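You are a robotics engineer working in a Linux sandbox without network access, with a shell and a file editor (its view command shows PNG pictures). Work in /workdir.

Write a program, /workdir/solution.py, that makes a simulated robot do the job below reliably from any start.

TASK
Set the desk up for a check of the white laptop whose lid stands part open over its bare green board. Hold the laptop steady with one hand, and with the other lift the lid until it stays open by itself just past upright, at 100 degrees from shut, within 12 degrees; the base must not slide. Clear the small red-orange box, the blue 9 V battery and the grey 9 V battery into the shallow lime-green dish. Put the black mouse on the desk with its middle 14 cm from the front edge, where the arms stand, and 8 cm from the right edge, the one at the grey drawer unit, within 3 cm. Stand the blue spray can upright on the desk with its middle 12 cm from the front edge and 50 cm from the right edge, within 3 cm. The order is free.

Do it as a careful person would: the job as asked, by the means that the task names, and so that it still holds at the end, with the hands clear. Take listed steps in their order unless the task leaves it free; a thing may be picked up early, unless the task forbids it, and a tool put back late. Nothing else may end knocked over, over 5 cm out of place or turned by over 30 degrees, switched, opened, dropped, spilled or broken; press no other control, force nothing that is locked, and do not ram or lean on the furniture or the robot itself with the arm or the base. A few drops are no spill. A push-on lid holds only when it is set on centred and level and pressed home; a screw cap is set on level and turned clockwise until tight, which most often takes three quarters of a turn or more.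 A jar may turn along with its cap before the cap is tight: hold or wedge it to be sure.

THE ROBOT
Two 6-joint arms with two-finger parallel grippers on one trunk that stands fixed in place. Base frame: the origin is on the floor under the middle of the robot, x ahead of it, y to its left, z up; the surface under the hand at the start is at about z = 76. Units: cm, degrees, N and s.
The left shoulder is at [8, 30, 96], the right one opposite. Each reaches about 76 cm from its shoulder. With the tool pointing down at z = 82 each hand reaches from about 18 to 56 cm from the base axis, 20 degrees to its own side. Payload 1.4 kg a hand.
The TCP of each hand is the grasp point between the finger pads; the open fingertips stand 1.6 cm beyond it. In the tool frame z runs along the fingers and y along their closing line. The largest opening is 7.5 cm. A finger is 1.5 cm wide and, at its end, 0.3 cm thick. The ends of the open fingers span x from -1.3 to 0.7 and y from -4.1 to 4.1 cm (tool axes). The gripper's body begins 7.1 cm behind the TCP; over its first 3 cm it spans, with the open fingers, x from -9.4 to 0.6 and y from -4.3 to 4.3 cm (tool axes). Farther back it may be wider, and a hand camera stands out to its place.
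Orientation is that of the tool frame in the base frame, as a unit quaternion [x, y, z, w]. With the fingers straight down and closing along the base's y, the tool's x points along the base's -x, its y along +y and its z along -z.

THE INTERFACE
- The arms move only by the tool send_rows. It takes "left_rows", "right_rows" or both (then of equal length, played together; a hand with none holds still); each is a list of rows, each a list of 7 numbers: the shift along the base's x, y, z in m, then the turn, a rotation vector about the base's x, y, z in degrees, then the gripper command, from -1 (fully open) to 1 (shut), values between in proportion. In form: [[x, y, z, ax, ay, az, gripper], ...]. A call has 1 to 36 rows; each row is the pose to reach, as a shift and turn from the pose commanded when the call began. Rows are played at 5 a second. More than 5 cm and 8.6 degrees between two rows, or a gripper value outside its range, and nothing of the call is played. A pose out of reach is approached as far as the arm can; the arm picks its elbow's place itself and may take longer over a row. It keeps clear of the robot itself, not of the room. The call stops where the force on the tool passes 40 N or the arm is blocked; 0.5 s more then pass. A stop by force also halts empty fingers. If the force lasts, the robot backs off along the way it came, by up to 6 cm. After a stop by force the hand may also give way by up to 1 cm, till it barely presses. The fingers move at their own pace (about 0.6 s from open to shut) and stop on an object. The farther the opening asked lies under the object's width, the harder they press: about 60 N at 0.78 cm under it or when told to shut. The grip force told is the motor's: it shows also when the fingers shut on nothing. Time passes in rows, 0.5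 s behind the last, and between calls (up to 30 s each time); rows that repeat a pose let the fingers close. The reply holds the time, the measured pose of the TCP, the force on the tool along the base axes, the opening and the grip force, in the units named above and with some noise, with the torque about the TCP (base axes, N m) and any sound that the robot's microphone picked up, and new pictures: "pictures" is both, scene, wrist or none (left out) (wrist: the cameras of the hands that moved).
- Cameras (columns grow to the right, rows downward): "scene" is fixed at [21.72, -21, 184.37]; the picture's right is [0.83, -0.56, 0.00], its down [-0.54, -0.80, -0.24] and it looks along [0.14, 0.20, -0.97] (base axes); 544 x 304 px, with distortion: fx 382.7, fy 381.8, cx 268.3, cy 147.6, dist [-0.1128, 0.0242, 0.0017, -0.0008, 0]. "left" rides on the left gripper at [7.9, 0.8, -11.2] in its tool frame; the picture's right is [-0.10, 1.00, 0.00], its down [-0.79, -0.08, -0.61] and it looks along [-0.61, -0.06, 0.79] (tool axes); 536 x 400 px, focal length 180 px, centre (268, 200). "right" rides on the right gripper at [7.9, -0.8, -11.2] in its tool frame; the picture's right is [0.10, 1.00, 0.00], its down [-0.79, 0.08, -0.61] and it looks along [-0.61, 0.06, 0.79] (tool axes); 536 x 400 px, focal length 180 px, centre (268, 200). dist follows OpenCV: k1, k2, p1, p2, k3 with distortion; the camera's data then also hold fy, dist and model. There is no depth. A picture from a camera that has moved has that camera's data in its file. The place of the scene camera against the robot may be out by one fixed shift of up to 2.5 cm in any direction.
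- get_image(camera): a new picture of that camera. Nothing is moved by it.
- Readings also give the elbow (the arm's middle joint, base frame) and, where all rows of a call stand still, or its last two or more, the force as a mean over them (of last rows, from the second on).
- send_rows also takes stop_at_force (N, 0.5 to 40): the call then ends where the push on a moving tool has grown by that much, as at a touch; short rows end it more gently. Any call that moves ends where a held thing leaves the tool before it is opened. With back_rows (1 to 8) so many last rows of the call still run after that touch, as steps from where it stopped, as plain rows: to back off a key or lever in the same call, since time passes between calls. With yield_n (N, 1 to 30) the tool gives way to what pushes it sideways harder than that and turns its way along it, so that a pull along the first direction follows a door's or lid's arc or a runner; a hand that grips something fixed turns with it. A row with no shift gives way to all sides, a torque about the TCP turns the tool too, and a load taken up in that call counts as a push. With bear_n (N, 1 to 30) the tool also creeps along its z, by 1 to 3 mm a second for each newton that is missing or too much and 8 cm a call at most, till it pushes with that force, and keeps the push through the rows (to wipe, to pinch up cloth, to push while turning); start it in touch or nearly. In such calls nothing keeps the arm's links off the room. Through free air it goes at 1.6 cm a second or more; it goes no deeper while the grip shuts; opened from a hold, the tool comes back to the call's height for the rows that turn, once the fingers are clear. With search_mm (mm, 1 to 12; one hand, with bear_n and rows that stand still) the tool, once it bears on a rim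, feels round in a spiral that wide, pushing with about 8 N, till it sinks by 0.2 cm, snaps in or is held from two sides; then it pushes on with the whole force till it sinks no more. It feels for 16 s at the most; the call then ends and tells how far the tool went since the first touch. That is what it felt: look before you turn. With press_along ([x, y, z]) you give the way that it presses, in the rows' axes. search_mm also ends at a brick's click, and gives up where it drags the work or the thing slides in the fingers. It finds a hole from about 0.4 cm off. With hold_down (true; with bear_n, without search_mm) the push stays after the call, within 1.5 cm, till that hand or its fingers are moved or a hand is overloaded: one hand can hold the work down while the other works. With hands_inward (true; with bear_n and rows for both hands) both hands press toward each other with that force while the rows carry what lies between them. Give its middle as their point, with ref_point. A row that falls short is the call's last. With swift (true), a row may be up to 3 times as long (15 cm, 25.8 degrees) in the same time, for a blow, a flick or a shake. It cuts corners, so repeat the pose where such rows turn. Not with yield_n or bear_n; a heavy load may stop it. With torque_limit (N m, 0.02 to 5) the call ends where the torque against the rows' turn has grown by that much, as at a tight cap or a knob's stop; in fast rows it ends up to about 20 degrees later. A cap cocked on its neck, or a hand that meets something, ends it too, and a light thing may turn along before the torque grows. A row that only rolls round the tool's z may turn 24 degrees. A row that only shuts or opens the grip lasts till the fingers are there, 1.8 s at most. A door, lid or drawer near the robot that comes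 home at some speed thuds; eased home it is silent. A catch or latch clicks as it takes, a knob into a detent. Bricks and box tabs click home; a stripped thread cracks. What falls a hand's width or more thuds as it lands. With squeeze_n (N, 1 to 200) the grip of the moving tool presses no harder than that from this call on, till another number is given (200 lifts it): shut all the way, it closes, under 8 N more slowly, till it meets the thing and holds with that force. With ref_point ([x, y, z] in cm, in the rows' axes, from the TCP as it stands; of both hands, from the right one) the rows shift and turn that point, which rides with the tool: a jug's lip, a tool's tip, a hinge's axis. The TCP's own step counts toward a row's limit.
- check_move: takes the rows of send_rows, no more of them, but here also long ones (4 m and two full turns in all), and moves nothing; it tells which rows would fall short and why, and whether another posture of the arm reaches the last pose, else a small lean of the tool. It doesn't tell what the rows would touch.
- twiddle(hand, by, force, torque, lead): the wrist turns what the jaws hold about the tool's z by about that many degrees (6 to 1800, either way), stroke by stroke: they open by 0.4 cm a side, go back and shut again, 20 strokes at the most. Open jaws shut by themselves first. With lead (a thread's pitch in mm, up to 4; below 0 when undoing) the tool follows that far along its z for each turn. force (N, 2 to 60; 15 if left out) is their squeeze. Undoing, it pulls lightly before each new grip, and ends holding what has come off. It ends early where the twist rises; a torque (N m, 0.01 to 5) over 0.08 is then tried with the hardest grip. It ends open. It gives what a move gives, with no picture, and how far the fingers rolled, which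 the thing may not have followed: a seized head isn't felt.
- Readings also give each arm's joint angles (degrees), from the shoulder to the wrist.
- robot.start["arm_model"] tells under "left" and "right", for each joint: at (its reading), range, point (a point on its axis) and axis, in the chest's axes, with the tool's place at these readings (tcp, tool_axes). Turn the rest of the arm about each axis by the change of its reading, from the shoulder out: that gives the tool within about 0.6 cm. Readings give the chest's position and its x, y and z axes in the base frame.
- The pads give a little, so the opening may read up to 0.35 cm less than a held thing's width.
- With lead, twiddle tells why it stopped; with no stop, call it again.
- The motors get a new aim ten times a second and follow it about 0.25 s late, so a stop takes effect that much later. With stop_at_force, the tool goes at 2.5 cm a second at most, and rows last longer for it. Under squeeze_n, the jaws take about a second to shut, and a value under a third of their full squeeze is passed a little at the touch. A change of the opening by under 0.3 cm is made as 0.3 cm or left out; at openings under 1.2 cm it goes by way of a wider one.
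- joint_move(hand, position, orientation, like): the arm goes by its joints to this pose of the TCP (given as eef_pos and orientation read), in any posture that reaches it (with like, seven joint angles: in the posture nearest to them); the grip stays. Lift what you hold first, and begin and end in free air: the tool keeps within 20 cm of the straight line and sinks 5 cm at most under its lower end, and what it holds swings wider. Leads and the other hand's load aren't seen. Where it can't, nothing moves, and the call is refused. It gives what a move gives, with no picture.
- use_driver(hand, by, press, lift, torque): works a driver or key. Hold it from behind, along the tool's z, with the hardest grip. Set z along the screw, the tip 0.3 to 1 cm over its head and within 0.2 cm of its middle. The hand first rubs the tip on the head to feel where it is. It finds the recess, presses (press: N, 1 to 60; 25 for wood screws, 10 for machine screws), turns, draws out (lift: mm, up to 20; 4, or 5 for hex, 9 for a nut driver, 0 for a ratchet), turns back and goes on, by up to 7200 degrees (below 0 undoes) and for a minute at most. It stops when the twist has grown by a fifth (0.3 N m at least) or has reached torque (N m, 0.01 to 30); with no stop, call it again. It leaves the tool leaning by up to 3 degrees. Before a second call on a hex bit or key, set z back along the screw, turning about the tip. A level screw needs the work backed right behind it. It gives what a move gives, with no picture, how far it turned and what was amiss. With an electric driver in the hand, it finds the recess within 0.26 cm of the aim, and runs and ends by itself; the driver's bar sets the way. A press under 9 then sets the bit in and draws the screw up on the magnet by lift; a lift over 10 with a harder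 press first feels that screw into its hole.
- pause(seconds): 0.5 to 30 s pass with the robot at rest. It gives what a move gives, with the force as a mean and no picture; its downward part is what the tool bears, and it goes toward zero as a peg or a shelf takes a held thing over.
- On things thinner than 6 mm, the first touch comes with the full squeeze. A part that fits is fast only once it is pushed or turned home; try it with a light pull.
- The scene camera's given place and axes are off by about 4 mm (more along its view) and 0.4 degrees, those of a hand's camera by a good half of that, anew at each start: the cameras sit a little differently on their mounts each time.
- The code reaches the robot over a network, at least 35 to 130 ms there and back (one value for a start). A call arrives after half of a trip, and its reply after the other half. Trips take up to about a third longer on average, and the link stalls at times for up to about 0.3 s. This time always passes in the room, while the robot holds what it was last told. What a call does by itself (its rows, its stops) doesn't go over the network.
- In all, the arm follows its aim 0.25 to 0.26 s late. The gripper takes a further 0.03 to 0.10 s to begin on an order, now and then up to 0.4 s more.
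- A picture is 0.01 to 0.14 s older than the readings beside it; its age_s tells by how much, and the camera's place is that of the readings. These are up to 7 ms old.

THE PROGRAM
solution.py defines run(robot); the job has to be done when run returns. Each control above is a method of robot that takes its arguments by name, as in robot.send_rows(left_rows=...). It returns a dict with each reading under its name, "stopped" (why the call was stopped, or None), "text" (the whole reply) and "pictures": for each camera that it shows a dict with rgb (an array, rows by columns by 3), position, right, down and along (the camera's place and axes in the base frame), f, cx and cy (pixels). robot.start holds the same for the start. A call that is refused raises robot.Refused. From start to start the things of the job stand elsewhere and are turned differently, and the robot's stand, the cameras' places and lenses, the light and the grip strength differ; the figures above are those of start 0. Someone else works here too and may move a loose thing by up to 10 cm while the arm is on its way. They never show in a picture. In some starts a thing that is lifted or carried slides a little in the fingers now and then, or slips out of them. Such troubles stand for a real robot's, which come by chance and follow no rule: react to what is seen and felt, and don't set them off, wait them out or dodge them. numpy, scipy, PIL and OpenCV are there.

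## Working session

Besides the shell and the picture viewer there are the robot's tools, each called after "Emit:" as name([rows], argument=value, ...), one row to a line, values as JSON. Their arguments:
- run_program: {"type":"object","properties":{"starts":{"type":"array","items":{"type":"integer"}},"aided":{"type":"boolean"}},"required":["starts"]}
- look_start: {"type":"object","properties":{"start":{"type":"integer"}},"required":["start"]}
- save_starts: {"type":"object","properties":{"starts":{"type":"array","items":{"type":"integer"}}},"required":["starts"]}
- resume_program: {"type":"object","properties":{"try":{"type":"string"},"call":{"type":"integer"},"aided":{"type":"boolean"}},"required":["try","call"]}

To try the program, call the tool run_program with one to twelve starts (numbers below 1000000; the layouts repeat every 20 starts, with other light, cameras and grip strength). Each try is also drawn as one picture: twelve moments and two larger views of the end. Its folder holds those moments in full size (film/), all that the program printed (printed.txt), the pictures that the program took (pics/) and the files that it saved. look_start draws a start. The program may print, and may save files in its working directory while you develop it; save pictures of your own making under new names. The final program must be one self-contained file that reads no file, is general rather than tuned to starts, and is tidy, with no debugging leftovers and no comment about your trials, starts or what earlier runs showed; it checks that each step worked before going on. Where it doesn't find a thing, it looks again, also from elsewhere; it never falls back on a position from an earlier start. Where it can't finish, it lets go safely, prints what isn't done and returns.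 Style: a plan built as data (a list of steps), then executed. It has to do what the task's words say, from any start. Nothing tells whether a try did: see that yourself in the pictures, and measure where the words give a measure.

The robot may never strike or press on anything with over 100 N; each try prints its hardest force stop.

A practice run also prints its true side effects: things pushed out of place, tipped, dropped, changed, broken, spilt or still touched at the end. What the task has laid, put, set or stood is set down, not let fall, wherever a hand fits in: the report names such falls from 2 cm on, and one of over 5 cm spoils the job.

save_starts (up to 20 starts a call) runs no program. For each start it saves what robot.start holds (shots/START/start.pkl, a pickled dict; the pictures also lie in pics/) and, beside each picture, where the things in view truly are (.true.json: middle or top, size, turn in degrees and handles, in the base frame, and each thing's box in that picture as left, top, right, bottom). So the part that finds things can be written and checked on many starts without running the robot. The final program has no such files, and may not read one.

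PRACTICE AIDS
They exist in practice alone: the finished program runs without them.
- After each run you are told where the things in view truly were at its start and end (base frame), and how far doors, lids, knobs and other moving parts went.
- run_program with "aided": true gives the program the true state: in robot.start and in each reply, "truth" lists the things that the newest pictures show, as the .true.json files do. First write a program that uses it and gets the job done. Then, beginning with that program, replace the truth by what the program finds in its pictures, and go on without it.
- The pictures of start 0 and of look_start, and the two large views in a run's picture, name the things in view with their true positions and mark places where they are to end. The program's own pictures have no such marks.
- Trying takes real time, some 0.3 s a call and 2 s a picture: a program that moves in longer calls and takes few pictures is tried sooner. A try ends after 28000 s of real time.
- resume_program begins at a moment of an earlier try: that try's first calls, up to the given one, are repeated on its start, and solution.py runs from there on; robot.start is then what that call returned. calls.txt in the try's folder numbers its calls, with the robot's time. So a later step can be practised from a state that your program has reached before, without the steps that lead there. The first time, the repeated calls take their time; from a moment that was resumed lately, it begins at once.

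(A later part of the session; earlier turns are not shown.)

```bash
cd /workdir; cat dev/p4c_eyes.py dev/p5_motion.py
```

```text
# ---------------------------------------------------------------- keeping track of the desk

class Eyes:
    """Knows where the desk, the things on it and the hands truly are."""

    def __init__(self, robot, arms):
        self.robot, self.arms = robot, arms
        self.desk, self.things, self.missing = None, {}, set(COLOURS)
        self.scene_shift = np.zeros(3)
        self.grain = np.zeros(DESK_MAP.shape[:2], np.float32)

    def picture(self, camera):
        return View(self.robot.get_image(camera=camera)["pictures"][camera])

    def prepared(self, view):
        """The view with the robot masked out and the colours judged."""
        view.hide(np.vstack([arm.balls() for arm in self.arms]), TRUNK)
        view.judge_colours()
        return view

    def scene_view(self, picture=None):
        view = (picture or self.picture("scene")).moved(np.r_[self.scene_shift, 0, 0, 0], 0)
        grain, shown = self.prepared(view).grain(0.3)
        self.grain = np.where(shown, grain, self.grain)
        return view

    def hand_view(self, arm, picture=None):
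        """A view from the hand, which also tells how far the arm's readings are out."""
        position, axes = arm.frame()
        tilt = Rotation.from_matrix(axes @ arm.read_axes.T).as_rotvec(degrees=True)
        view = picture or self.picture(arm.side)
        view = view.moved(np.r_[position - arm.read_position, tilt], arm.read_position)
        change = align(view, self.grain, position, np.array([2, 2, 1, 5, 5, 5]))
        if change is not None:
            view = view.moved(change, position)
            arm.calibrate(position + change[:3], Rotation.from_rotvec(change[3:], degrees=True).as_matrix() @ axes)
        return self.prepared(view)

    def mark_plain(self, view):
        """Notes where the view has nothing but wood behind the things."""
        cover = [zone.vertices() for zone in (*self.desk.furniture(), self.desk.mat())]
        view.plain = view.outline([self.desk.top().vertices()]) & ~view.outline(cover, 1)
        return view

    def all_views(self):
        scene, hands = self.picture("scene"), [self.picture(arm.side) for arm in self.arms]
        if self.desk is None:
            # The scene camera is out by as much as both hands seem to be out alike.
            self.scene_view(scene)
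            for arm, picture in zip(self.arms, hands):
                self.hand_view(arm, picture)
            self.scene_shift = np.mean([arm.read_position - arm.frame()[0] for arm in self.arms], 0) * [1, 1, 0]
            self.grain[:] = 0
            for arm in self.arms:
                arm.calibrate(arm.frame()[0] + self.scene_shift, arm.frame()[1])
        views = [self.scene_view(scene)] + [self.hand_view(*pair) for pair in zip(self.arms, hands)]
        self.desk = self.desk or find_desk(views)
        return views

    def update(self, views, wanted):
        """Measures the wanted things anew and checks the others; returns those not found."""
        loads = [solid.vertices() for arm in self.arms if arm.held for solid in arm.load().solids()]
        for view in views:
            self.mark_plain(view).hidden |= view.outline(loads, 4)
        missing = set()
        for name in COLOURS:
            known = self.things.get(name)
            if known is None and name not in wanted:
                continue
            finder = Finder(name, views, self.desk, self.others(name))
            thing = finder.track(known, name in wanted) if known else finder.search()
            if thing is None:
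                missing.add(name)
                continue
            if name == CAN and thing is not known:
                thing = with_straw(thing, views, known)
            if name == LAPTOP and thing is not known:
                thing.lid = lid_angle(thing, views)
            self.things[name] = thing
        return missing

    def load_shift(self, arm, view, shifts):
        """By which of the shifts the load lies off from where it is thought to be."""
        finder = Finder(arm.held.name, [self.mark_plain(view)], self.desk, self.others(arm.held.name))
        return finder.best_shift(arm.load(), shifts)

    def measure_grip(self, arm):
        """Measures where a thing that still stands on the desk sits between the fingers."""
        view = self.hand_view(arm)
        along = np.cross(arm.frame()[1][:, 1], [0, 0, 1])
        arm.shift_load(self.load_shift(arm, view, np.outer(np.linspace(-1, 1, 41), along)))

    def glance(self, arm, wanted=()):
        """A close look from the hand, helped by the scene camera if something has moved.

        Returns the names of the things that have moved, on the desk or in the fingers.
        """
        view, before, moved = self.hand_view(arm), dict(self.things), set()
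        if arm.held:
            # A load only slides down; it can seem to rise by no more than it seemed to sink.
            slide = self.load_shift(arm, view, np.outer(np.arange(arm.slid, -3.6, -0.1), [0, 0, 1]))
            if abs(slide[2]) > 0.75:
                arm.shift_load(slide)
                moved.add(arm.held.name)
        missing = self.update([view], wanted)
        if missing:
            missing = self.update([view, self.scene_view()], missing)
        for name in missing & set(wanted):
            raise Trouble(f"the {name} is no longer where it was")
        return moved | {name for name, thing in before.items()
                        if np.linalg.norm(self.things[name].middle - thing.middle) > 1.5}

    def others(self, name):
        return [thing for thing in self.things.values() if thing.name != name]

    def solids(self, without=None):
        return [solid for thing in self.others(without) for solid in thing.solids()] + self.desk.furniture()

    def ground(self, points):
        """How far points lie over the bare desk: inside its edges and outside the laptop."""
        margins = self.desk.measure(points).min(-1)
        if LAPTOP in self.things:
            base = self.things[LAPTOP].solids()[0]
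            margins = np.minimum(margins, base.distance(points * [1, 1, 0] + [0, 0, base.centre[2]]))
        return margins


# ---------------------------------------------------------------- finding room for the arms

MIN_SLACK = 4.0
# The soft joints press by aiming beyond what they touch; much farther, and the arm counts as blocked.
LONGEST_LEAD = 8.3


def trace(waypoints, step, turn_step=5.5):
    """Poses along straight lines through the waypoints, without the first one."""
    poses = []
    for a, b in zip(waypoints, waypoints[1:]):
        count = int(np.ceil(max(np.linalg.norm((b - a)[:3]) / step,
                                np.abs((b - a)[3:]).sum() / turn_step, 1)))
        poses.append(a + (b - a) * np.arange(1, count + 1)[:, None] / count)
    return np.vstack(poses)


def unwound(arm, poses):
    """The same poses, with the yaw counted the way that the wrist can turn."""
    poses = np.array(poses, float)
    azimuth = arm.linkage.azimuth(poses[..., :3], tool_axes(poses))
    poses[..., 3] = azimuth + wrap(poses[..., 3] - azimuth)
    return poses


def scattered_poses(ends, count=500):
    """Poses straight above the two ends, and others strewn between and round them."""
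    random = np.random.default_rng(0)
    mix = random.uniform(0, 1, (count, 2)).repeat(3, axis=1)
    spread = random.uniform(0.2, 1, (count, 1)) * [11, 11, 0, 40, 12, 0]
    poses = ends[0] + (ends[1] - ends[0]) * mix + random.normal(0, 1, (count, 6)) * spread
    poses = raised(poses, random.choice([0, 0, 0, 0.7, 1.4, 3, 6, 10, 14], count))
    return np.vstack([raised(end, np.array([0.7, 1.4, 3, 6, 10])) for end in ends] + [poses])


def cheapest_way(nodes, climb_cost, passable):
    """The nodes that lead from the first to the second, trying only the steps that matter."""
    steps = nodes[:, None] - nodes
    lengths = np.linalg.norm(steps[..., :3], axis=-1) + np.abs(steps[..., 3:]).sum(-1) / 12
    climbs = np.maximum(nodes[:, 2] - nodes[:2, 2].max(), 0)
    costs = (2 + lengths ** 1.15) * (1 + climb_cost * np.maximum.outer(climbs, climbs))
    passed = set()
    for _ in range(1500):
        before = dijkstra(costs, indices=1, return_predecessors=True)[1]
        if before[0] < 0:
            break
        way = [0]
        while way[-1] != 1:
            way.append(before[way[-1]])
        for a, b in zip(way, way[1:]):
            if (a, b) not in passed and not passable(nodes[a], nodes[b]):
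                costs[a, b] = costs[b, a] = np.inf
                break
            passed.add((a, b))
        else:
            return nodes[way[1:]]
    return None


class Room:
    """Tells how freely an arm moves among the given solids and beside the other arm."""

    def __init__(self, arm, other, solids):
        self.arm = arm
        self.solids = solids
        self.other = other.balls()[2 * len(FINGER)::2]
        foot = cylinder(5.5, (-10, 5)).carried(arm.linkage.base, np.eye(3))
        self.robot = TRUNK + [foot]

    def slack(self, poses):
        return self.arm.linkage.slack(self.arm.joints(poses))

    def gaps(self, poses, balls):
        """The smallest distance to anything, for each pose; only the fingers may near the desk top."""
        readings = self.arm.as_read(poses)
        hand = placed_balls(balls, poses[:, :3], tool_axes(poses))
        links = self.arm.linkage.balls(self.arm.linkage.joints(*readings))
        coarse = np.concatenate([hand[:, ::4], links], 1)
        apart = (np.linalg.norm(coarse[:, :, None, :3] - self.other[:, :3], axis=-1)
                 - coarse[:, :, None, 3] - self.other[:, 3]).min((1, 2))
        bulk = hand[:, 2 * len(FINGER):]
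        # The robot keeps clear of its own body by its readings, however far these are out.
        as_read = gaps(placed_balls(balls, *readings), self.robot) - 0.2
        return np.minimum.reduce([gaps(hand, self.solids + self.robot), gaps(links, self.solids), as_read,
                                  apart - 2, (bulk[..., 2] - bulk[..., 3]).min(1) - DESK_Z])

    def route(self, goal, balls, wanted, ground=None):
        """Waypoints to the goal that keep the wanted distance from everything, or as much as can be.

        With a ground, which tells how far points lie inside it, the way stays low and over it.
        """
        ends = unwound(self.arm, [self.arm.pose(), goal])
        end_gaps, least_slack = self.gaps(ends, balls), min(MIN_SLACK, *self.slack(ends)) - 1.5
        least_ground = ground and min(2.5, *ground(ends[:, :3])) - 0.3

        def free(poses, distance):
            from_ends = np.linalg.norm((poses[:, None] - ends) * [1, 1, 1, 0.1, 0.1, 0.1], axis=-1)
            needed = np.minimum(distance, (end_gaps - 0.2 + 0.15 * from_ends).min(1))
            fine = (self.gaps(poses, balls) >= needed) & (self.slack(poses) >= least_slack)
            return fine & (ground(poses[:, :3]) >= least_ground) if ground else fine

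        if free(trace(ends, 1.5), wanted).all():
            return ends[1:]
        for distance in (wanted, 0.5 * wanted):
            nodes = scattered_poses(ends)
            nodes = np.vstack([ends, nodes[free(nodes, distance)][:250]])
            way = cheapest_way(nodes, 0.6 if ground else 0.02,
                               lambda a, b: free(trace([a, b], 1.5), distance).all())
            if way is not None:
                return way
        raise Trouble(f"there is no free way for the {self.arm.side} hand")


# ---------------------------------------------------------------- driving the arms

class Drive:
    """Sends true tool poses to the robot as rows, and keeps the arms' readings."""

    def __init__(self, robot):
        self.robot = robot
        self.arms = {side: Arm(side, robot.start) for side in ("left", "right")}

    def other(self, arm):
        return self.arms["right" if arm.side == "left" else "left"]

    def send(self, arm, aims, **options):
        """Takes the joints' aims on from the first row, which is where they are now."""
        positions, axes = arm.linkage.tool(aims)
        turns = Rotation.from_matrix(axes[1:] @ axes[0].T).as_rotvec(degrees=True)
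        grip = np.full(len(turns), np.clip(1 - 2 * arm.jaws / FULL_OPENING, -1, 1))
        rows = np.c_[(positions[1:] - positions[0]) / 100, turns, grip].tolist()
        try:
            reply = self.robot.send_rows(**{arm.side + "_rows": rows}, **options)
        except self.robot.Refused as refusal:
            raise Trouble(f"a move was refused: {refusal}") from refusal
        for each in self.arms.values():
            each.read(reply)
        if arm.held and not arm.holds():
            raise Trouble(f"the {arm.held.name} has slipped out of the fingers")
        return reply["stopped"]

    def follow(self, arm, waypoints, step):
        """Moves through the waypoints; returns why it stopped short, or None."""
        poses = trace(unwound(arm, [arm.pose(), *waypoints]), step)
        poses = np.vstack([poses, poses[-1]])
        for part in np.array_split(poses, np.ceil(len(poses) / 36)):
            joints, drags = np.vstack([arm.joints(), arm.joints(part)]), [arm.drag]
            for change in np.diff(joints, axis=0):
                drags.append(np.clip(drags[-1] + 3 * change, -JOINT_DRAG, JOINT_DRAG))
            stopped = self.send(arm, joints + drags)
            arm.drag = np.clip(joints[-1] + drags[-1] - arm.joints()[0], -JOINT_DRAG, JOINT_DRAG)
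            if stopped:
                return stopped
        return None

    def move(self, arm, waypoints, step=3.0, within=None):
        """Moves through free air, and makes up for the soft joints where it has to be exact."""
        for _ in range(4):
            stopped = self.follow(arm, waypoints, step)
            if stopped:
                raise Trouble(stopped)
            waypoints = waypoints[-1:]
            miss = np.linalg.norm((arm.pose() - waypoints[0])[:3] * [1, 1, 0.6])
            if miss < (within or 1.5):
                return
        if miss > 1.5:
            raise Trouble(f"the {arm.side} hand stays {miss:.1f} cm short of its aim")

    def lower(self, arm, pose, passes=1):
        """Goes slowly down to a pose; returns how far above it the hand stays."""
        for _ in range(passes):
            stopped = self.follow(arm, [pose], 0.7)
            miss = arm.pose()[:3] - pose[:3]
            if stopped or miss[2] > 1.0 or np.linalg.norm(miss) < 0.3:
                break
        return miss[2]

    def set_jaws(self, arm, opening, rows=4, **options):
        arm.jaws = opening
        self.send(arm, arm.joints().repeat(rows + 1, axis=0), **options)

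    @contextmanager
    def pressing(self, arm, point, force):
        """Keeps a point of the tool pressed on what it touches, with the force or as near as can be."""
        joints, touch = arm.joints(), arm.read_position
        lead = arm.linkage.wind_up(joints, point, force)
        lead *= min(1, LONGEST_LEAD / np.linalg.norm(arm.linkage.tool(joints + lead)[0] - touch))
        if self.send(arm, joints + np.outer(np.r_[np.linspace(0, 1, 9), 1], lead)):
            raise Trouble("the press was stopped")
        pressed = arm.read_position
        try:
            if np.linalg.norm(pressed - touch) > 1.5:
                raise Trouble("the pressing hand finds no firm support")
            yield
        finally:
            for share in (1, 0.75, 0.5, 0.25):
                if self.send(arm, joints + np.outer(share - np.linspace(0, 0.25, 3), lead)):
                    break
                if arm.read_position[2] > pressed[2] + 0.7:
                    break
```

```bash
cd /workdir; cat dev/p6_grips.py
```

```text
# ---------------------------------------------------------------- choosing grips and places

PITCHES = np.arange(-40, 41, 10.0)
SPINS = turn("Z", np.arange(0, 360, 15.0))
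PINCH_POINT = np.array([-0.3, 0.0, 0.4])
FINGER_ROOM = (3.4, 2.2, 1.3)
TRAVEL_Z = 91.5


@dataclass
class Grip:
    """A tool pose round a thing, and the pose above it where the open fingers are clear of it."""
    arm: Arm
    pose: np.ndarray
    above: np.ndarray
    opening: float
    merit: float
    width: float = 0.0


def closing_ways(thing):
    """For each width at which a thing can be pinched squarely, the yaws of the tool that do it."""
    body = thing.solids()[0]
    if thing.name == CAN and thing.upright:
        return [(body.size[0], np.arange(0, 360, 15))]
    across = zip(body.axes.T, body.size)
    if thing.name == CAN:
        across = [(np.cross(body.axes[:, 2], [0, 0, 1]), body.size[0])]
    return [(size, np.degrees(np.arctan2(axis[1], axis[0])) + [-90, 90])
            for axis, size in across if abs(axis[2]) < 0.5 and size < 5]


def grip_points(thing):
    """Where a thing may be pinched, the best place first."""
    floor, top = thing.heights()
    foot = np.r_[thing.middle[:2], floor]
    if thing.name == MOUSE:
        return foot + np.outer([0, -0.6, 0.6, -1.2, 1.2], thing.axes[:, 1])
    if thing.name == CAN and not thing.upright:
        return foot + [0, 0, 2.3] + np.outer([1.5, 3, 0], thing.axes[:, 2])
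    height = top - floor
    heights = [6.5, 7.7] if height > 6 else [2.7, 3.9] if height > 4.7 else [min(height, 2.3)]
    return foot + np.outer(heights, [0, 0, 1])


def carry_height(name):
    """Things are carried as low as they can be; the small ones have to clear the dish's rim."""
    return 1.7 if name in (MOUSE, CAN) else 3.7


def finger_depths(poses):
    """How far the fingers reach below the TCP."""
    return -(tool_axes(poses)[:, 2] @ FINGER[:, :3].T - FINGER[:, 3]).min(1)


def clear_above(poses, thing):
    """The poses raised till the fingers are above the thing."""
    return raised(poses, thing.hulls()[0][:, 2].max() + 0.9 + finger_depths(poses) - poses[:, 2])


def along_columns(poses, above, measure):
    """The least of a measure on each straight way between a pose and the one above it."""
    columns = np.linspace(poses, above, 4, axis=1)
    return measure(columns.reshape(-1, 6)).reshape(-1, 4).min(1)


def worth(values, least, enough):
    """More is better up to a point; less than the least is no good at all."""
    return np.where(values < least, -np.inf, np.minimum(values, enough))


def reach_merits(room, poses, above):
    """Prefers poses well within reach and in the camera's sight, and the one that the hand is over."""
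    change = poses - room.arm.pose()
    angles = np.abs(wrap(change[:, 3:])).sum(1)
    sight_lines = np.linspace(above[:, :3] + tool_axes(above) @ HAND_CAMERA, poses[:, :3], 8)
    return (0.08 * worth(along_columns(poses, above, room.slack), MIN_SLACK, 20) - 0.004 * angles
            - 0.9 * ramp(np.hypot(*change.T[:2]) / 2 + angles / 20, 0.3, 1)
            - 1.2 * ramp(TRUNK[0].distance(sight_lines).min(0), 0.8, -0.4))


def room_merits(room, poses, above, opening):
    """Prefers poses that leave the open hand room on its way down and up."""
    return 2 * worth(along_columns(poses, above, lambda p: room.gaps(p, hand_balls(opening))), 0.3, 1.4)


def finger_merits(thing, poses, above, opening, least=0.5):
    """Prefers poses that leave room between the open hand and the thing itself."""
    def to_thing(column):
        return gaps(placed_balls(hand_balls(opening), column[:, :3], tool_axes(column)), thing.solids())
    return 1.5 * worth(along_columns(poses, above, to_thing), least, 1.6)


def openings(width):
    return sorted({min(width + spare, FULL_OPENING) for spare in FINGER_ROOM})


def possible_grips(room, thing):
    """All ways for the room's arm to take the thing."""
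    floor, points, grips = thing.heights()[0], grip_points(thing), []
    ways = closing_ways(thing)
    for width, yaws in ways:
        poses = np.array([(*point, yaw, pitch, 0) for point, yaw, pitch in product(points, yaws, PITCHES)])
        merits = (-0.7 * np.linalg.norm(poses[:, :3] - points[0], axis=1)
                  - 0.03 * np.abs(poses[:, 4] - 5) - 0.3 * (width - min(way[0] for way in ways)))
        poses[:, :2] -= (tool_axes(poses) @ PINCH_POINT)[:, :2]
        poses[:, 2] = np.maximum(poses[:, 2], floor + 0.3 + finger_depths(poses))
        above = clear_above(poses, thing)
        merits += reach_merits(room, poses, above)
        poses, above, merits = (part[merits > -np.inf] for part in (poses, above, merits))
        if len(poses):
            totals = np.array([merits + room_merits(room, poses, above, opening)
                               + finger_merits(thing, poses, above, opening) for opening in openings(width)])
            grips += [Grip(room.arm, poses[k], above[k], openings(width)[best], totals[best, k], width)
                      for k, best in enumerate(totals.argmax(0)) if totals[best, k] > -np.inf]
    return grips


def set_down_axes(thing):
    """The can is stood up; anything else is set down as it stood."""
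    return np.eye(3) if thing.name == CAN else levelled(thing.axes)


def best_release(room, held, width, rest, spots, merits):
    """The best way to set a held thing down, resting as given, on one of the spots; or None."""
    thing = resting(held.name, 0, 0, rest, 0)
    axes = thing.axes @ held.axes.T
    position = thing.position - axes @ held.position
    upon = tool_pose(position, axes)[None]
    over = clear_above(upon, thing)
    poses = (tool_pose(SPINS @ position, SPINS @ axes) + np.c_[spots, 0 * spots][:, None]).reshape(-1, 6)
    above = raised(poses, max(over[0, 2] - upon[0, 2], carry_height(held.name)))
    apart = gaps(placed_balls(held.balls(), poses[:, :3], tool_axes(poses)), room.solids + room.robot)
    merits = merits.repeat(len(SPINS)) + reach_merits(room, poses, above) + 2 * worth(apart, 0.2, 1.1)
    chosen = np.argsort(-merits)[:min(250, (merits > -np.inf).sum())]
    if not len(chosen):
        return None
    poses, above = poses[chosen], above[chosen]
    totals = np.array([merits[chosen] + room_merits(room, poses, above, opening)
                       + finger_merits(thing, upon, over, opening, -np.inf) for opening in openings(width)])
    best, k = np.unravel_index(totals.argmax(), totals.shape)
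    if totals[best, k] == -np.inf:
        return None
    return Grip(room.arm, poses[k], above[k], openings(width)[best], totals[best, k], width)


def overhead(room, pose):
    """The pose taken up to travel height, and drawn in as far as it needs to be."""
    inward = -heading(room.arm.linkage.azimuth(pose[:3], tool_axes(pose)))
    backs = np.arange(0, 17, 2.0)
    poses = raised(pose, max(TRAVEL_Z - pose[2], 0)) + np.outer(backs, np.r_[inward, 0, 0, 0])
    merits = (np.minimum(room.slack(poses), MIN_SLACK + 2) - 0.05 * backs
              + np.minimum(room.gaps(poses, hand_balls(FULL_OPENING)), 1.0))
    return poses[merits.argmax()]


# Points on the shut fingers, in the tool frame, and on the laptop's front rim, in its frame.
HOLDING_TIP, LIFTING_TIP = np.array([-0.2, 0, FINGERTIP]), np.array([-0.9, 0, 1.5])
HOLD_INSET, HOLD_HEIGHT, LIFT_RADIUS = 1.5, 1.4, 16.0


def holding_pose(room, laptop):
    """A pose whose shut fingers rest just inside the front rim of the base."""
    poses, merits = [], []
    for side, tilt in product((3, 6, 0), (16, 20, 24, 28, 36)):
        point = laptop.at([HOLD_INSET - BASE_DEPTH / 2, side, HOLD_HEIGHT])
        azimuth = room.arm.linkage.azimuth(point, FINGERS_DOWN)
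        axes = turn("ZYZ", azimuth, -tilt, 90) @ FINGERS_DOWN
        poses.append(tool_pose(point - axes @ HOLDING_TIP, axes))
        merits.append(-0.1 * abs(side - 3) - 0.05 * tilt)
    poses = np.array(poses)
    merits = (merits + 0.2 * worth(along_columns(poses, raised(poses, 4), room.slack), MIN_SLACK, 10)
              + room_merits(room, poses, raised(poses, 4), 0))
    if merits.max() == -np.inf:
        raise Trouble("there is no room to hold the laptop")
    return poses[merits.argmax()]


def lifting_arc(room, laptop, angles):
    """Poses for the shut fingers: just short of the lid's edge, then under it at each of the angles."""
    angles = np.r_[angles[0], angles]
    local = np.tile([-LIFT_RADIUS, 0, 0], (len(angles), 1))
    local[0, 2] = -3
    arcs, merits = [], []
    for side, slant, pitch in product((-4, -6, -9), (25, 15, 35), (80, 70)):
        points = laptop.at(HINGE + [0, side, 0] + (turn("Y", angles) @ local[..., None])[..., 0])
        pose = np.array([0, 0, 0, laptop.yaw + slant, pitch, 0])
        arcs.append(pose + np.c_[points - tool_axes(pose) @ LIFTING_TIP, 0 * points])
        merits.append(0.2 * worth(room.slack(arcs[-1]).min(), MIN_SLACK, 10)
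                      + worth(room.gaps(arcs[-1], hand_balls(0)).min(), 0, 2)
                      - 0.1 * abs(side + 4) - 0.02 * abs(slant - 25) - 0.05 * (80 - pitch))
    if max(merits) == -np.inf:
        raise Trouble("there is no room to lift the lid")
    return arcs[np.argmax(merits)]
```

```bash
cd /workdir; cat dev/p7_job.py
```

```text
# ---------------------------------------------------------------- what the hands can do

# Where the left hand stands to look over the desk; the right hand stands opposite.
VANTAGES = np.array([(31, 35, 100, -58, 30, 0), (33, 22, 100, -25, 15, 0), (38, 19, 98, -85, 10, 0)], float)
MIRROR = {"left": np.ones(6), "right": np.array([1, -1, 1, -1, 1, -1])}
SQUEEZE, HOLD_FORCE = 35, 15
LOOKS, LEG = 8, 4


def alike(pose, other):
    change = pose - other
    return np.linalg.norm(change[:3]) < 1.2 and np.abs(wrap(change[3:])).sum() < 12


class Hands:
    """The robot's skills. Each one raises Trouble when its checks fail."""

    def __init__(self, robot):
        self.drive = Drive(robot)
        self.arms = list(self.drive.arms.values())
        self.eyes = Eyes(robot, self.arms)
        self.failed_grips = []

    def room(self, arm, without=None):
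        return Room(arm, self.drive.other(arm), self.eyes.solids(without))

    def travel(self, arm, goal, within=None):
        """Moves an empty hand round all that is known; slowly, and closer by, to an exact goal."""
        route = self.room(arm).route(goal, hand_balls(max(arm.jaws, arm.opening)), 1.2 if within else 2.5)
        self.drive.move(arm, route, 2.0 if within else 3.0, within)

    def withdraw(self, arm):
        """Takes an empty hand straight up from among the things."""
        pose = arm.pose()
        if pose[2] < TRAVEL_Z - 1.5:
            pose = raised(pose, min(TRAVEL_Z - pose[2], 4))
            self.drive.follow(arm, [pose, overhead(self.room(arm), pose)], 1.5)

    def park(self, arm, vantage=VANTAGES[0]):
        goal, pose = vantage * MIRROR[arm.side], arm.pose()
        if self.eyes.desk is None:
            self.drive.move(arm, [raised(pose, 5), np.r_[min(pose[0], 34), pose[1], 100, 0, 10, 0], goal])
        elif np.linalg.norm((goal - pose) * [1, 1, 1, 0.3, 0.3, 0.3]) > 4:
            self.withdraw(arm)
            self.travel(arm, goal)

    def survey(self):
        """Measures everything, from further vantages if something is not found."""
        self.eyes.missing = set(COLOURS)
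        for vantage in VANTAGES:
            for arm in self.arms:
                self.park(arm, vantage)
            self.eyes.missing &= self.eyes.update(self.eyes.all_views(), self.eyes.missing)
            if not self.eyes.missing:
                break
        for arm in self.arms:
            self.park(arm)

    def choose_grip(self, step, arms, count):
        """The best of the grips with which the step's thing can also be set down as asked."""
        thing, best, best_merit = self.eyes.things[step.name], None, -np.inf
        for arm in arms:
            room, tried = self.room(arm, step.name), 0
            grips = possible_grips(room, thing)
            for grip in grips:
                grip.merit -= 2 * sum(alike(grip.pose, pose) for pose in self.failed_grips)
            for grip in sorted(grips, key=lambda grip: -grip.merit)[:60]:
                held = thing.seen_from(grip.pose[:3], tool_axes(grip.pose))
                release = best_release(room, held, grip.width, set_down_axes(thing), *step.spots(self.eyes))
                if release and grip.merit + release.merit > best_merit:
                    best, best_merit = grip, grip.merit + release.merit
                tried += release is not None
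                if tried == count:
                    break
        if best is None:
            raise Trouble(f"there is no room to take the {step.name} and set it down")
        return best

    def pick(self, step):
        """Shuts a hand on the step's thing; returns the arm that holds it."""
        grip = self.choose_grip(step, self.arms, 3)
        arm = grip.arm
        try:
            arm.jaws = grip.opening
            self.travel(arm, overhead(self.room(arm), grip.above))
            for _ in range(LOOKS):
                self.eyes.glance(arm, [step.name])
                grip = self.choose_grip(step, [arm], 2)
                arm.jaws, ready = grip.opening, alike(arm.pose(), grip.above)
                self.travel(arm, grip.above, within=0.3 if ready else 0.6)
                if ready:
                    self.close_on(step.name, grip)
                    return arm
            raise Trouble(f"the {step.name} does not stay in sight under the hand")
        except Trouble:
            self.failed_grips.append(grip.pose)
            raise

    def close_on(self, name, grip):
        arm = grip.arm
        if self.drive.lower(arm, grip.pose, passes=2) > 0.8:
            raise Trouble(f"the fingers do not get down round the {name}")
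        self.drive.set_jaws(arm, 0, rows=6, squeeze_n=SQUEEZE)
        if abs(arm.opening - grip.width) > 0.7:
            found = arm.opening
            self.drive.set_jaws(arm, grip.opening)
            raise Trouble(f"the fingers shut to {found:.1f} cm on the {name}, not {grip.width}")
        arm.take(self.eyes.things.pop(name), grip.width)
        self.eyes.measure_grip(arm)

    def hoist(self, arm):
        """Lifts the load to its carrying height, and again if it slides down in the fingers."""
        for _ in range(4):
            lift = DESK_Z + carry_height(arm.held.name) - arm.load().heights()[0]
            if abs(lift) < 0.6:
                return
            self.drive.move(arm, [raised(arm.pose(), lift)], 1.0, within=0.5)
            self.eyes.glance(arm)

    def carry(self, arm, goal, watched):
        """Carries the load in short legs, till it is there or a look shows that something has moved."""
        balls = np.vstack([hand_balls(arm.opening), arm.held.balls()])
        route = self.room(arm).route(goal, balls, 1.4, self.eyes.ground)
        poses = trace(unwound(arm, [arm.pose(), *route]), 1.0)
        for leg in np.array_split(poses, np.ceil(len(poses) / LEG)):
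            self.drive.move(arm, leg, 1.5)
            moved = self.eyes.glance(arm, watched)
            if moved:
                break
        return moved

    def place(self, arm, find_spots, watched):
        """Carries the held thing low over the desk and sets it down on the best of the spots."""
        name, rest = arm.held.name, set_down_axes(arm.load())
        early_touch, chases = None, 0
        self.hoist(arm)
        for look in range(LOOKS):
            spots, merits = find_spots(self.eyes)
            if early_touch is not None:
                merits = merits - 3 * ramp(np.hypot(*(spots - early_touch).T[:2]), 4, 0)
            release = best_release(self.room(arm), arm.held, arm.held_width, rest, spots, merits)
            if release is None:
                raise Trouble(f"there is no room to set the {name} down")
            over = raised(release.pose, DESK_Z + carry_height(name) - spots[0, 2])
            if not (look and alike(arm.pose(), over)):
                moved = self.carry(arm, over, watched)
                chases += not moved.isdisjoint(watched)
                if chases > 2:
                    raise Trouble(f"the place for the {name} keeps moving")
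                if name in moved:
                    self.hoist(arm)
                continue
            self.drive.move(arm, [over], 1.0, within=0.3)
            doubt = 0.2 + 0.25 * abs(arm.slid)
            if self.drive.lower(arm, raised(release.pose, -doubt)) < 0.8 + doubt or early_touch is not None:
                return self.let_go(arm, release.opening, release.above)
            # Either something lies under it, or it has just slid down in the fingers.
            early_touch = arm.load().middle
            self.hoist(arm)
        raise Trouble(f"the {name} does not get to its place")

    def let_go(self, arm, opening, above):
        self.forget_load(arm)
        self.drive.set_jaws(arm, opening, rows=5)
        self.drive.follow(arm, [above], 0.8)

    def forget_load(self, arm):
        load, arm.held = arm.load(), None
        floor = DESK_Z + DISH_FLOOR * (DISH in self.eyes.things and in_dish(load.middle, self.eyes.things[DISH]))
        self.eyes.things[load.name] = resting(load.name, *load.middle[:2], levelled(load.axes), floor)

    def free(self, arm):
        """Sets down whatever the hand still holds, on the nearest free spot, and opens the hand."""
        if arm.held and arm.holds():
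            load, desk = arm.load(), self.eyes.desk
            spots = np.array([desk.point(*place) for place in product(range(4, 30, 3), range(5, 70, 3))])
            away = np.linalg.norm(spots - load.middle, axis=1)
            nearest = np.argsort(away)[:60]
            attempt(self.place, arm, lambda eyes: (spots[nearest], -0.2 * away[nearest]), [])
        if arm.held and arm.holds():
            attempt(self.drive.follow, arm, [raised(arm.pose(), DESK_Z - arm.load().heights()[0])], 0.6)
        if arm.held:
            self.let_go(arm, min(arm.held_width + 2.4, FULL_OPENING), raised(arm.pose(), 3))

    def rest_on_base(self, arm):
        """Sets the shut fingers down just inside the front rim of the laptop's base."""
        laptop, room = self.eyes.things[LAPTOP], self.room(arm, LAPTOP)
        room.solids.append(laptop.solids()[1])
        pose = holding_pose(room, laptop)
        self.travel(arm, overhead(room, pose))
        self.eyes.glance(arm)
        self.travel(arm, raised(pose, 3), within=0.5)
        self.eyes.glance(arm)
        if np.linalg.norm(self.eyes.things[LAPTOP].middle - laptop.middle) > 1:
            raise Trouble("the laptop has been moved")
        self.drive.move(arm, [raised(pose, 1.5)], 0.8, within=0.3)
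        if self.drive.lower(arm, raised(pose, -0.3), passes=2) > 1.5:
            raise Trouble("the hand does not get down on the laptop's base")

    def lift_lid(self, arm, angle):
        """Pushes the lid up to short of the angle, then on by as much as the scene camera asks."""
        laptop = self.eyes.things[LAPTOP]
        angles = np.arange(laptop.lid, angle + 7, 2)
        start, *arc = lifting_arc(self.room(arm, LAPTOP), laptop, angles)
        back = np.r_[-8 * heading(start[3]), 0, 0, 0]
        self.travel(arm, start + back)
        try:
            self.drive.move(arm, [start], 1.5, within=0.4)
            reached, aim = 0, angle - 10
            while reached < len(arc):
                end = max(np.searchsorted(angles, aim), reached + 1)
                self.drive.move(arm, arc[reached:end], 0.7, within=1.0)
                short = angle - lid_angle(laptop, [self.eyes.scene_view()])
                if short < 3:
                    break
                reached, aim = end, angles[end - 1] + min(short, 10)
        finally:
            self.drive.follow(arm, [arm.pose() + back], 1.5)

    def open_lid(self, angle):
        holder, lifter = self.arms
        for arm in self.arms:
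            self.drive.set_jaws(arm, 0, rows=2, squeeze_n=20)
        self.rest_on_base(holder)
        # The press leans a little toward the front, against the push on the lid.
        press = self.eyes.things[LAPTOP].axes @ [-0.12, 0, -1] * HOLD_FORCE
        with self.drive.pressing(holder, HOLDING_TIP, press):
            self.lift_lid(lifter, angle)
        self.drive.follow(holder, [raised(holder.pose(), 3)], 0.8)
        self.park(lifter)


# ---------------------------------------------------------------- the plan

class Move:
    """A step that takes a thing and sets it down on one of its spots."""
    watched = []

    def ease(self, hands):
        try:
            return hands.choose_grip(self, hands.arms, 3).merit
        except Trouble:
            return -np.inf

    def do(self, hands):
        hands.place(hands.pick(self), self.spots, self.watched)


@dataclass
class IntoDish(Move):
    name: str
    watched = [DISH]

    def __str__(self):
        return f"put the {self.name} into the dish"

    def spots(self, eyes):
        """The ends of the dish are filled first, which leaves room for what follows."""
        local = np.array(list(product(np.linspace(-4.8, 4.8, 13), np.linspace(-2.6, 2.6, 5), [DISH_FLOOR])))
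        return eyes.things[DISH].at(local), np.abs(local) @ [0.8, 0.25, 0]

    def done(self, eyes):
        return in_dish(eyes.things[self.name].middle, eyes.things[DISH], DISH_WALL)


@dataclass
class OnDesk(Move):
    name: str
    from_front: float
    from_right: float

    def __str__(self):
        return f"stand the {self.name} {self.from_front} cm from the front and {self.from_right} cm from the right"

    def spots(self, eyes):
        offsets = np.array([reach * heading(angle) for reach in (0.7, 1.4) for angle in range(0, 360, 45)]
                           + [np.zeros(3)])
        return eyes.desk.point(self.from_front, self.from_right) + offsets, -2.5 * np.linalg.norm(offsets, axis=1)

    def done(self, eyes):
        thing = eyes.things[self.name]
        miss = eyes.desk.measure(thing.middle) - [self.from_front, self.from_right]
        return thing.upright and np.linalg.norm(miss) < 2.0


@dataclass
class LidOpen:
    name: str
    angle: float
    watched = []

    def __str__(self):
        return f"hold the {self.name} and lift its lid to {self.angle} degrees"

    def ease(self, hands):
        """The lid waits till nothing else that can be done stands in the hands' way."""
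        return -5.0

    def do(self, hands):
        if hands.eyes.things[self.name].lid > self.angle:
            raise Trouble("the lid stands too far back")
        hands.open_lid(self.angle)

    def done(self, eyes):
        return abs(eyes.things[self.name].lid - self.angle) <= 8


PLAN = [
    IntoDish(BOX),
    IntoDish(BLUE_CELL),
    IntoDish(GREY_CELL),
    OnDesk(MOUSE, from_front=14, from_right=8),
    OnDesk(CAN, from_front=12, from_right=50),
    LidOpen(LAPTOP, angle=100),
]
TRIES, EASY = 6, 4.4


def in_sight(step, eyes):
    return eyes.missing.isdisjoint([step.name, *step.watched])


def next_step(steps, hands):
    """The first step that leaves the hand ample room; failing that, the one that leaves it most."""
    eases = []
    for step in steps:
        eases.append(step.ease(hands))
        if eases[-1] >= EASY:
            break
    return steps[np.argmax(eases)]


def run(robot):
    hands = Hands(robot)
    eyes, tries = hands.eyes, Counter()
    attempt(hands.survey)
    while steps := [step for step in PLAN
                    if tries[step.name] < TRIES and in_sight(step, eyes) and not step.done(eyes)]:
        step = next_step(steps, hands)
        tries[step.name] += 1
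        print("Step:", step)
        attempt(step.do, hands)
        for arm in hands.arms:
            attempt(hands.free, arm)
        attempt(hands.survey)
    for step in PLAN:
        print("Done:" if in_sight(step, eyes) and step.done(eyes) else "NOT done:", step)
```

```bash
cd /workdir; cat dev/debug.py; cat tmp/ed.py tmp/rp.py tmp/m10.py tmp/ds.py tmp/calls.py; ls runs | tail -30; ls shots | head -50
```

```text
# ================================================================ DEBUG HARNESS (not in the final file)
import pickle, time, traceback, copy as _copy
np.set_printoptions(precision=2,suppress=True,linewidth=220)
_NAMES={'small orange box':BOX,'wireless mouse':MOUSE,'green parts dish':DISH,'contact cleaner can':CAN,'opened laptop':LAPTOP}
class Spy:
    def __init__(s,robot): s.r=robot; s.start=robot.start; s.Refused=robot.Refused; s.log=[('start',{},robot.start)]; s.truth=robot.start.get('truth',[]); s.clock=0; s.pic=0
    def __getattr__(s,n):
        def f(**kw):
            r=getattr(s.r,n)(**kw); s.log.append((n,kw,r)); s.clock=r.get('clock',s.clock)
            if r.get('pictures'): s.truth=r.get('truth',[]); s.fresh.extend(s.truth)
            if r.get('stopped'): print('   STOPPED',len(s.log)-1,r['stopped'][:200])
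            if n=='send_rows':
                for k in r:
                    if 'sound' in k or 'heard' in k: print('   SOUND',len(s.log)-1,k,r[k])
            return r
        return f
SPY=None; SNAP=[]
def _tag(): return f'[{len(SPY.log)-1:3d} t={SPY.clock:5.1f}]'
def _true(name,near):
    c=[x for x in SPY.fresh if (_NAMES.get(x['name'])==name or (x['name']=='9 V battery' and name in(BLUE_CELL,GREY_CELL))) and 'centre' in x]
    return min(c[::-1],key=lambda x:np.linalg.norm(np.array(x['centre'])-near).round(1)) if c else None
_update=Eyes.update
def _u(self,views,wanted):
    old=dict(self.things); t0=time.time()
    SNAP.append(dict(call=len(SPY.log)-1,views=[(v.position,v.axes,np.packbits(v.hidden)) for v in views],wanted=list(wanted),things={n:(t.position,t.axes,t.lid) for n,t in old.items()},desk=(self.desk.corner,self.desk.yaw)))
    m=_update(self,views,wanted); o=''
    for n,t in self.things.items():
        if t is not old.get(n):
            o+=f' | {n[:4]} {t.middle[0]:.1f},{t.middle[1]:.1f} {t.yaw:.0f}'+('' if t.upright else ' LY')+(f' lid {t.lid:.0f}' if n==LAPTOP else '')+('' if n in wanted else ' !MOVED')
            x=_true(n,t.middle)
            if x: e=t.middle-x['centre']; o+=f' (e {e[0]:.1f},{e[1]:.1f} {wrap(t.yaw-x["yaw"]-{LAPTOP:90,CAN:180}.get(n,0),360 if n==CAN else 180):.0f})'
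    if o or m or not any(a.held for a in self.arms): print(_tag(),'look',len(views),o,'MISSING %s'%m if m else '',f'{time.time()-t0:.1f}s')
    SPY.fresh=[]
    return m
Eyes.update=_u
_align=align
def align(*a):
    c=_align(*a)
    if c is None: print(_tag(),'  ALIGN FAILED')
    elif np.linalg.norm(c[:3])>1.0 or np.linalg.norm(c[3:])>3: print(_tag(),'  align',c)
    return c
_choose=Hands.choose_grip
def _c(self,*a):
    t0=time.time(); g=_choose(self,*a); print(_tag(),'  grip',g.arm.side,g.pose.round(1),'open',round(g.opening,1),'merit',round(g.merit,1),f'{time.time()-t0:.1f}s'); return g
Hands.choose_grip=_c
_lower=Drive.lower
def _l(self,arm,pose,**k):
    a=arm.pose()-pose; n=len(SPY.log); r=_lower(self,arm,pose,**k); e=arm.pose()-pose; e[3:]=wrap(e[3:])
    print(_tag(),'  lower',arm.side,pose.round(1),'from',a[:2].round(2),'miss',e.round(2),'calls',len(SPY.log)-n,'F',arm.force); return r
Drive.lower=_l
_jaws=Drive.set_jaws
def _j(self,arm,opening,**k):
    r=_jaws(self,arm,opening,**k)
    if PICS and arm.pose()[2]<86: SPY.get_image(camera=arm.side)
    print(_tag(),'  jaws',arm.side,round(opening,1),'->',arm.opening); return r
Drive.set_jaws=_j
_route=Room.route
def _r(self,*a):
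    t0=time.time(); r=_route(self,*a)
    if len(r)>1 or time.time()-t0>1: print(_tag(),'  route',self.arm.side,self.arm.pose().round(0),*[p.round(0) for p in r],f'{time.time()-t0:.1f}s')
    return r
Room.route=_r
_send=Drive.send
def _se(self,arm,*a,**k):
    r=_send(self,arm,*a,**k)
    if __import__('sys')._getframe(1).f_code.co_name=='pressing': print(_tag(),'  lean',arm.pose().round(1),arm.force)
    return r
Drive.send=_se
_allv=Eyes.all_views
def _av(self):
    new=self.desk is None; v=_allv(self)
    if new: print('desk',self.desk,'shift',self.scene_shift,[(a.shift_error,a.wrist_error) for a in self.arms])
    return v
Eyes.all_views=_av
_ls=Eyes.load_shift
def _lsh(self,arm,view,shifts):
    r=_ls(self,arm,view,shifts); load=arm.load(); x=_true(load.name,load.middle)
    LOADS.append(dict(call=len(SPY.log)-1,view=(view.position,view.axes,np.packbits(view.hidden)),load=(load.name,load.position,load.axes),r=r,things={n:(t.position,t.axes,t.lid) for n,t in self.things.items()},desk=(self.desk.corner,self.desk.yaw),true=x and x['centre']))
    e=(load.middle+[0,0,.8*(load.name==CAN)]-x['centre']).round(1) if x else None
    print(_tag(),'  load',load.name[:4],'shift',r.round(2),'model-true',e,'bottom %.1f'%(load.heights()[0]-DESK_Z),'w',arm.opening)
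    return r
Eyes.load_shift=_lsh
LOADS=[]
PICS=False
_run=run
def run(robot):
    global SPY
    SPY=Spy(robot); SPY.fresh=[]; t0=time.time()
    try: _run(SPY)
    except Exception: traceback.print_exc(file=__import__('sys').stdout)
    finally:
        print('END',_tag(),f'real {time.time()-t0:.0f}s')
        pickle.dump((SPY.log,SNAP),open('log.pkl','wb')); pickle.dump(LOADS,open('loads.pkl','wb'))
_run2=run
def run(robot):
    import builtins,sys,io
    out=sys.stdout; buf=io.StringIO(); sys.stdout=buf
    try: _run2(robot)
    finally:
        sys.stdout=out; t=buf.getvalue(); open('debug.txt','w').write(t)
        print('\n'.join(l[:150] for l in t.split('\n') if l.startswith(('Trouble','NOT','END','Trace','  File')) or 'Error' in l))
import os; os.chdir('/workdir')
def sub(f,a,b,n=1):
    s=open(f).read(); assert s.count(a)>=1,(f,a); open(f,'w').write(s.replace(a,b,n))
def between(f,a,b,new):
    s=open(f).read(); i=s.index(a); j=s.index(b,i) if b else len(s); open(f,'w').write(s[:i]+new+s[j:])
P1,P2,P3,P4A,P4B,P4C,P5,P6,P7=('dev/p1_geometry.py','dev/p2_robot.py','dev/p3_things.py','dev/p4a_view.py','dev/p4b_find.py','dev/p4c_eyes.py','dev/p5_motion.py','dev/p6_grips.py','dev/p7_job.py')
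from ds import *
from mont import mont
from zoom import zoom
def replay(run):
    f=sorted(glob.glob(f'/workdir/runs/{run.rstrip("/")}*/log.pkl'),key=len)[0]; return pickle.load(open(f,'rb'))
def snap(L,S,call,k=0):
    s=[x for x in S if x['call']==call][k]
    pics=[(i,c,p) for i,(n,kw,r) in enumerate(L[:call+1]) if n=='get_image' for c,p in r['pictures'].items()][-len(s['views']):]
    V=[]
    for (i,c,p),(pos,ax,hid) in zip(pics,s['views']):
        v=View(p); v.position,v.axes=pos,ax; v.hidden=np.unpackbits(hid)[:v.light.size].reshape(v.light.shape)>0; v.rgb=p['rgb']; v.cam=c; v.call=i; v.truth=L[i][2].get('truth'); v.judge_colours(); V.append(v)
    desk=Desk(*s['desk'])
    for v in V: Eyes.mark_plain(type('E',(),{'desk':desk}),v)
    T={n:Thing(n,*x) for n,x in s['things'].items()}
    return V,desk,T,s['wanted']
def crop(v,point,things=(),img=None,size=14,out=300):
    u=v.project(np.array(point,float)); r=int(size*v.focal[0]/np.linalg.norm(point-v.position)/2)+4; s=out/2/r
    M=np.array([[s,0,out/2-s*u[0]],[0,s,out/2-s*u[1]]])
    im=v.rgb[...,::-1] if img is None else np.uint8(np.dstack([img]*3)*255)
    im=cv2.warpAffine(np.ascontiguousarray(im),M,(out,out),flags=cv2.INTER_CUBIC if img is None else cv2.INTER_NEAREST)
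    for t in things:
        for h in t.hulls(): cv2.polylines(im,[cv2.convexHull(np.int32((v.project(h)@M[:,:2].T+M[:,2])*4))],True,(255,255,0),1,shift=2)
    return im
def rates(f,t):
    whole,wider=(f.sums(t,m)[...,0] for m in(0.,1.)); body,judged,marked,_=whole.sum(0)+1e-3; ring=(wider-whole).sum(0)+1e-3
    return f'mid {t.middle} yaw {t.yaw:.0f} up {t.upright} rate {np.array(f.rate(t))} body {body/judged:.2f} apart {(ring[1]-ring[0])/(ring[1]+.3*(ring[3]-ring[1])):.2f} mark {marked/judged:.2f}'
from rp import *
ims=[]
for run,calls in (('017_start1',(119,121,123,125)),('017_start15',(146,148,150,152)),('017_start4',(97,))):
    L,S=replay(run)
    for c in calls:
        V,desk,T,w=snap(L,S,c); k=T[BLUE_CELL]
        f=Finder(BLUE_CELL,V,desk,[t for t in T.values() if t.name!=BLUE_CELL]); t=f.fit_near(k.middle,1.2); print(run,c,rates(f,t),'| known',rates(f,k))
        for v in V:
            ims.append(crop(v,k.middle,[t],size=9,out=200)); ims.append(crop(v,k.middle,[t],img=np.maximum(v.colours['cool'],0.4*v.hidden),size=9,out=200))
mont(ims,8,'a.png')
import sys; sys.path.insert(0,'/workdir/tmp')
from util import *
import time
exec(''.join(open(f).read() for f in sorted(glob.glob('/workdir/dev/p[1-7]*.py'))))
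def truth(T):
    out={}; cells=[]
    for x in T:
        n=x['name']
        if 'centre' not in x or 'yaw' not in x: continue
        c=x['centre']; m={'small orange box':BOX,'wireless mouse':MOUSE,'green parts dish':DISH,'contact cleaner can':CAN,'opened laptop':LAPTOP}.get(n)
        if m: out[m]=resting(m,c[0],c[1],turn('Z',x['yaw']+{LAPTOP:90,CAN:180}.get(m,0)))
        if n=='9 V battery': cells.append(x)
    lap=out[LAPTOP]; lap.lid=55
    for x in cells:
        m=BLUE_CELL if x['centre'][1]>lap.position[1]+14 else GREY_CELL
        out[m]=resting(m,*x['centre'][:2],turn('Z',x['yaw']))
    return out,Desk(lap.position-[36.2,19.7,0],0.)
def sets():
    "yield (tag, start, reading, {cam:picture}, truth list)"
    for f in sorted(glob.glob('/workdir/runs/006_start*/log.pkl')):
        L=pickle.load(open(f,'rb')); s=int(f.split('start')[1].split('/')[0]); k=0; pics={}
        for n,kw,r in L:
            if n=='send_rows': last=r
            if n=='get_image':
                pics.update(r['pictures'])
                if len(pics)==3: yield f'{s}.{k}',L[0][2],last,pics,load(s)[1]; k+=1; pics={}
def starts(r=range(40)):
    for s in r:
        st,T=load(s); yield f'{s}.s',st,st,st['pictures'],T
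from rp import *
run,a,b=sys.argv[1],int(sys.argv[2]),int(sys.argv[3]); L,S=replay(run); st=L[0][2]; ims=[]
for i in range(a,b+1):
    n,kw,r=L[i]
    if n=='send_rows':
        s='left' if 'left_rows' in kw else 'right'; arm=Arm(s,st); arm.read(r); R=np.array(kw[s+'_rows'])
        print(i,s[0],f't={r["clock"]}',len(R),'d',(R[-1,:3]*100).round(1),'pose',arm.pose().round(1),'F',arm.force,'w',arm.opening,'J',r[s+'_joint angles'] if len(sys.argv)>4 else '',(r['stopped'] or '')[:60])
    else:
        for c,p in r['pictures'].items(): im=p['rgb'][...,::-1].copy(); cv2.putText(im,f'{i} {c}',(5,20),0,.6,(0,255,255),2); ims.append(im)
if ims: mont(ims,min(3,len(ims)),'a.png')
005_start0
006_start1
006_start2
006_start3
006_start4
006_start5
006_start6
008_start0
009_start0
009_start1
009_start2
009_start3
010_start3
011_start1
012_start1
012_start14
012_start2
012_start3
013_start1
014_start1
015_start14
016_start0
016_start1
016_start3
017_start1
017_start15
017_start3
017_start4
017_start5
017_start7
0
1
10
11
12
13
14
15
16
17
18
19
2
20
21
22
23
24
25
26
27
28
29
3
30
31
32
33
34
35
36
37
38
39
4
5
6
7
8
9
```

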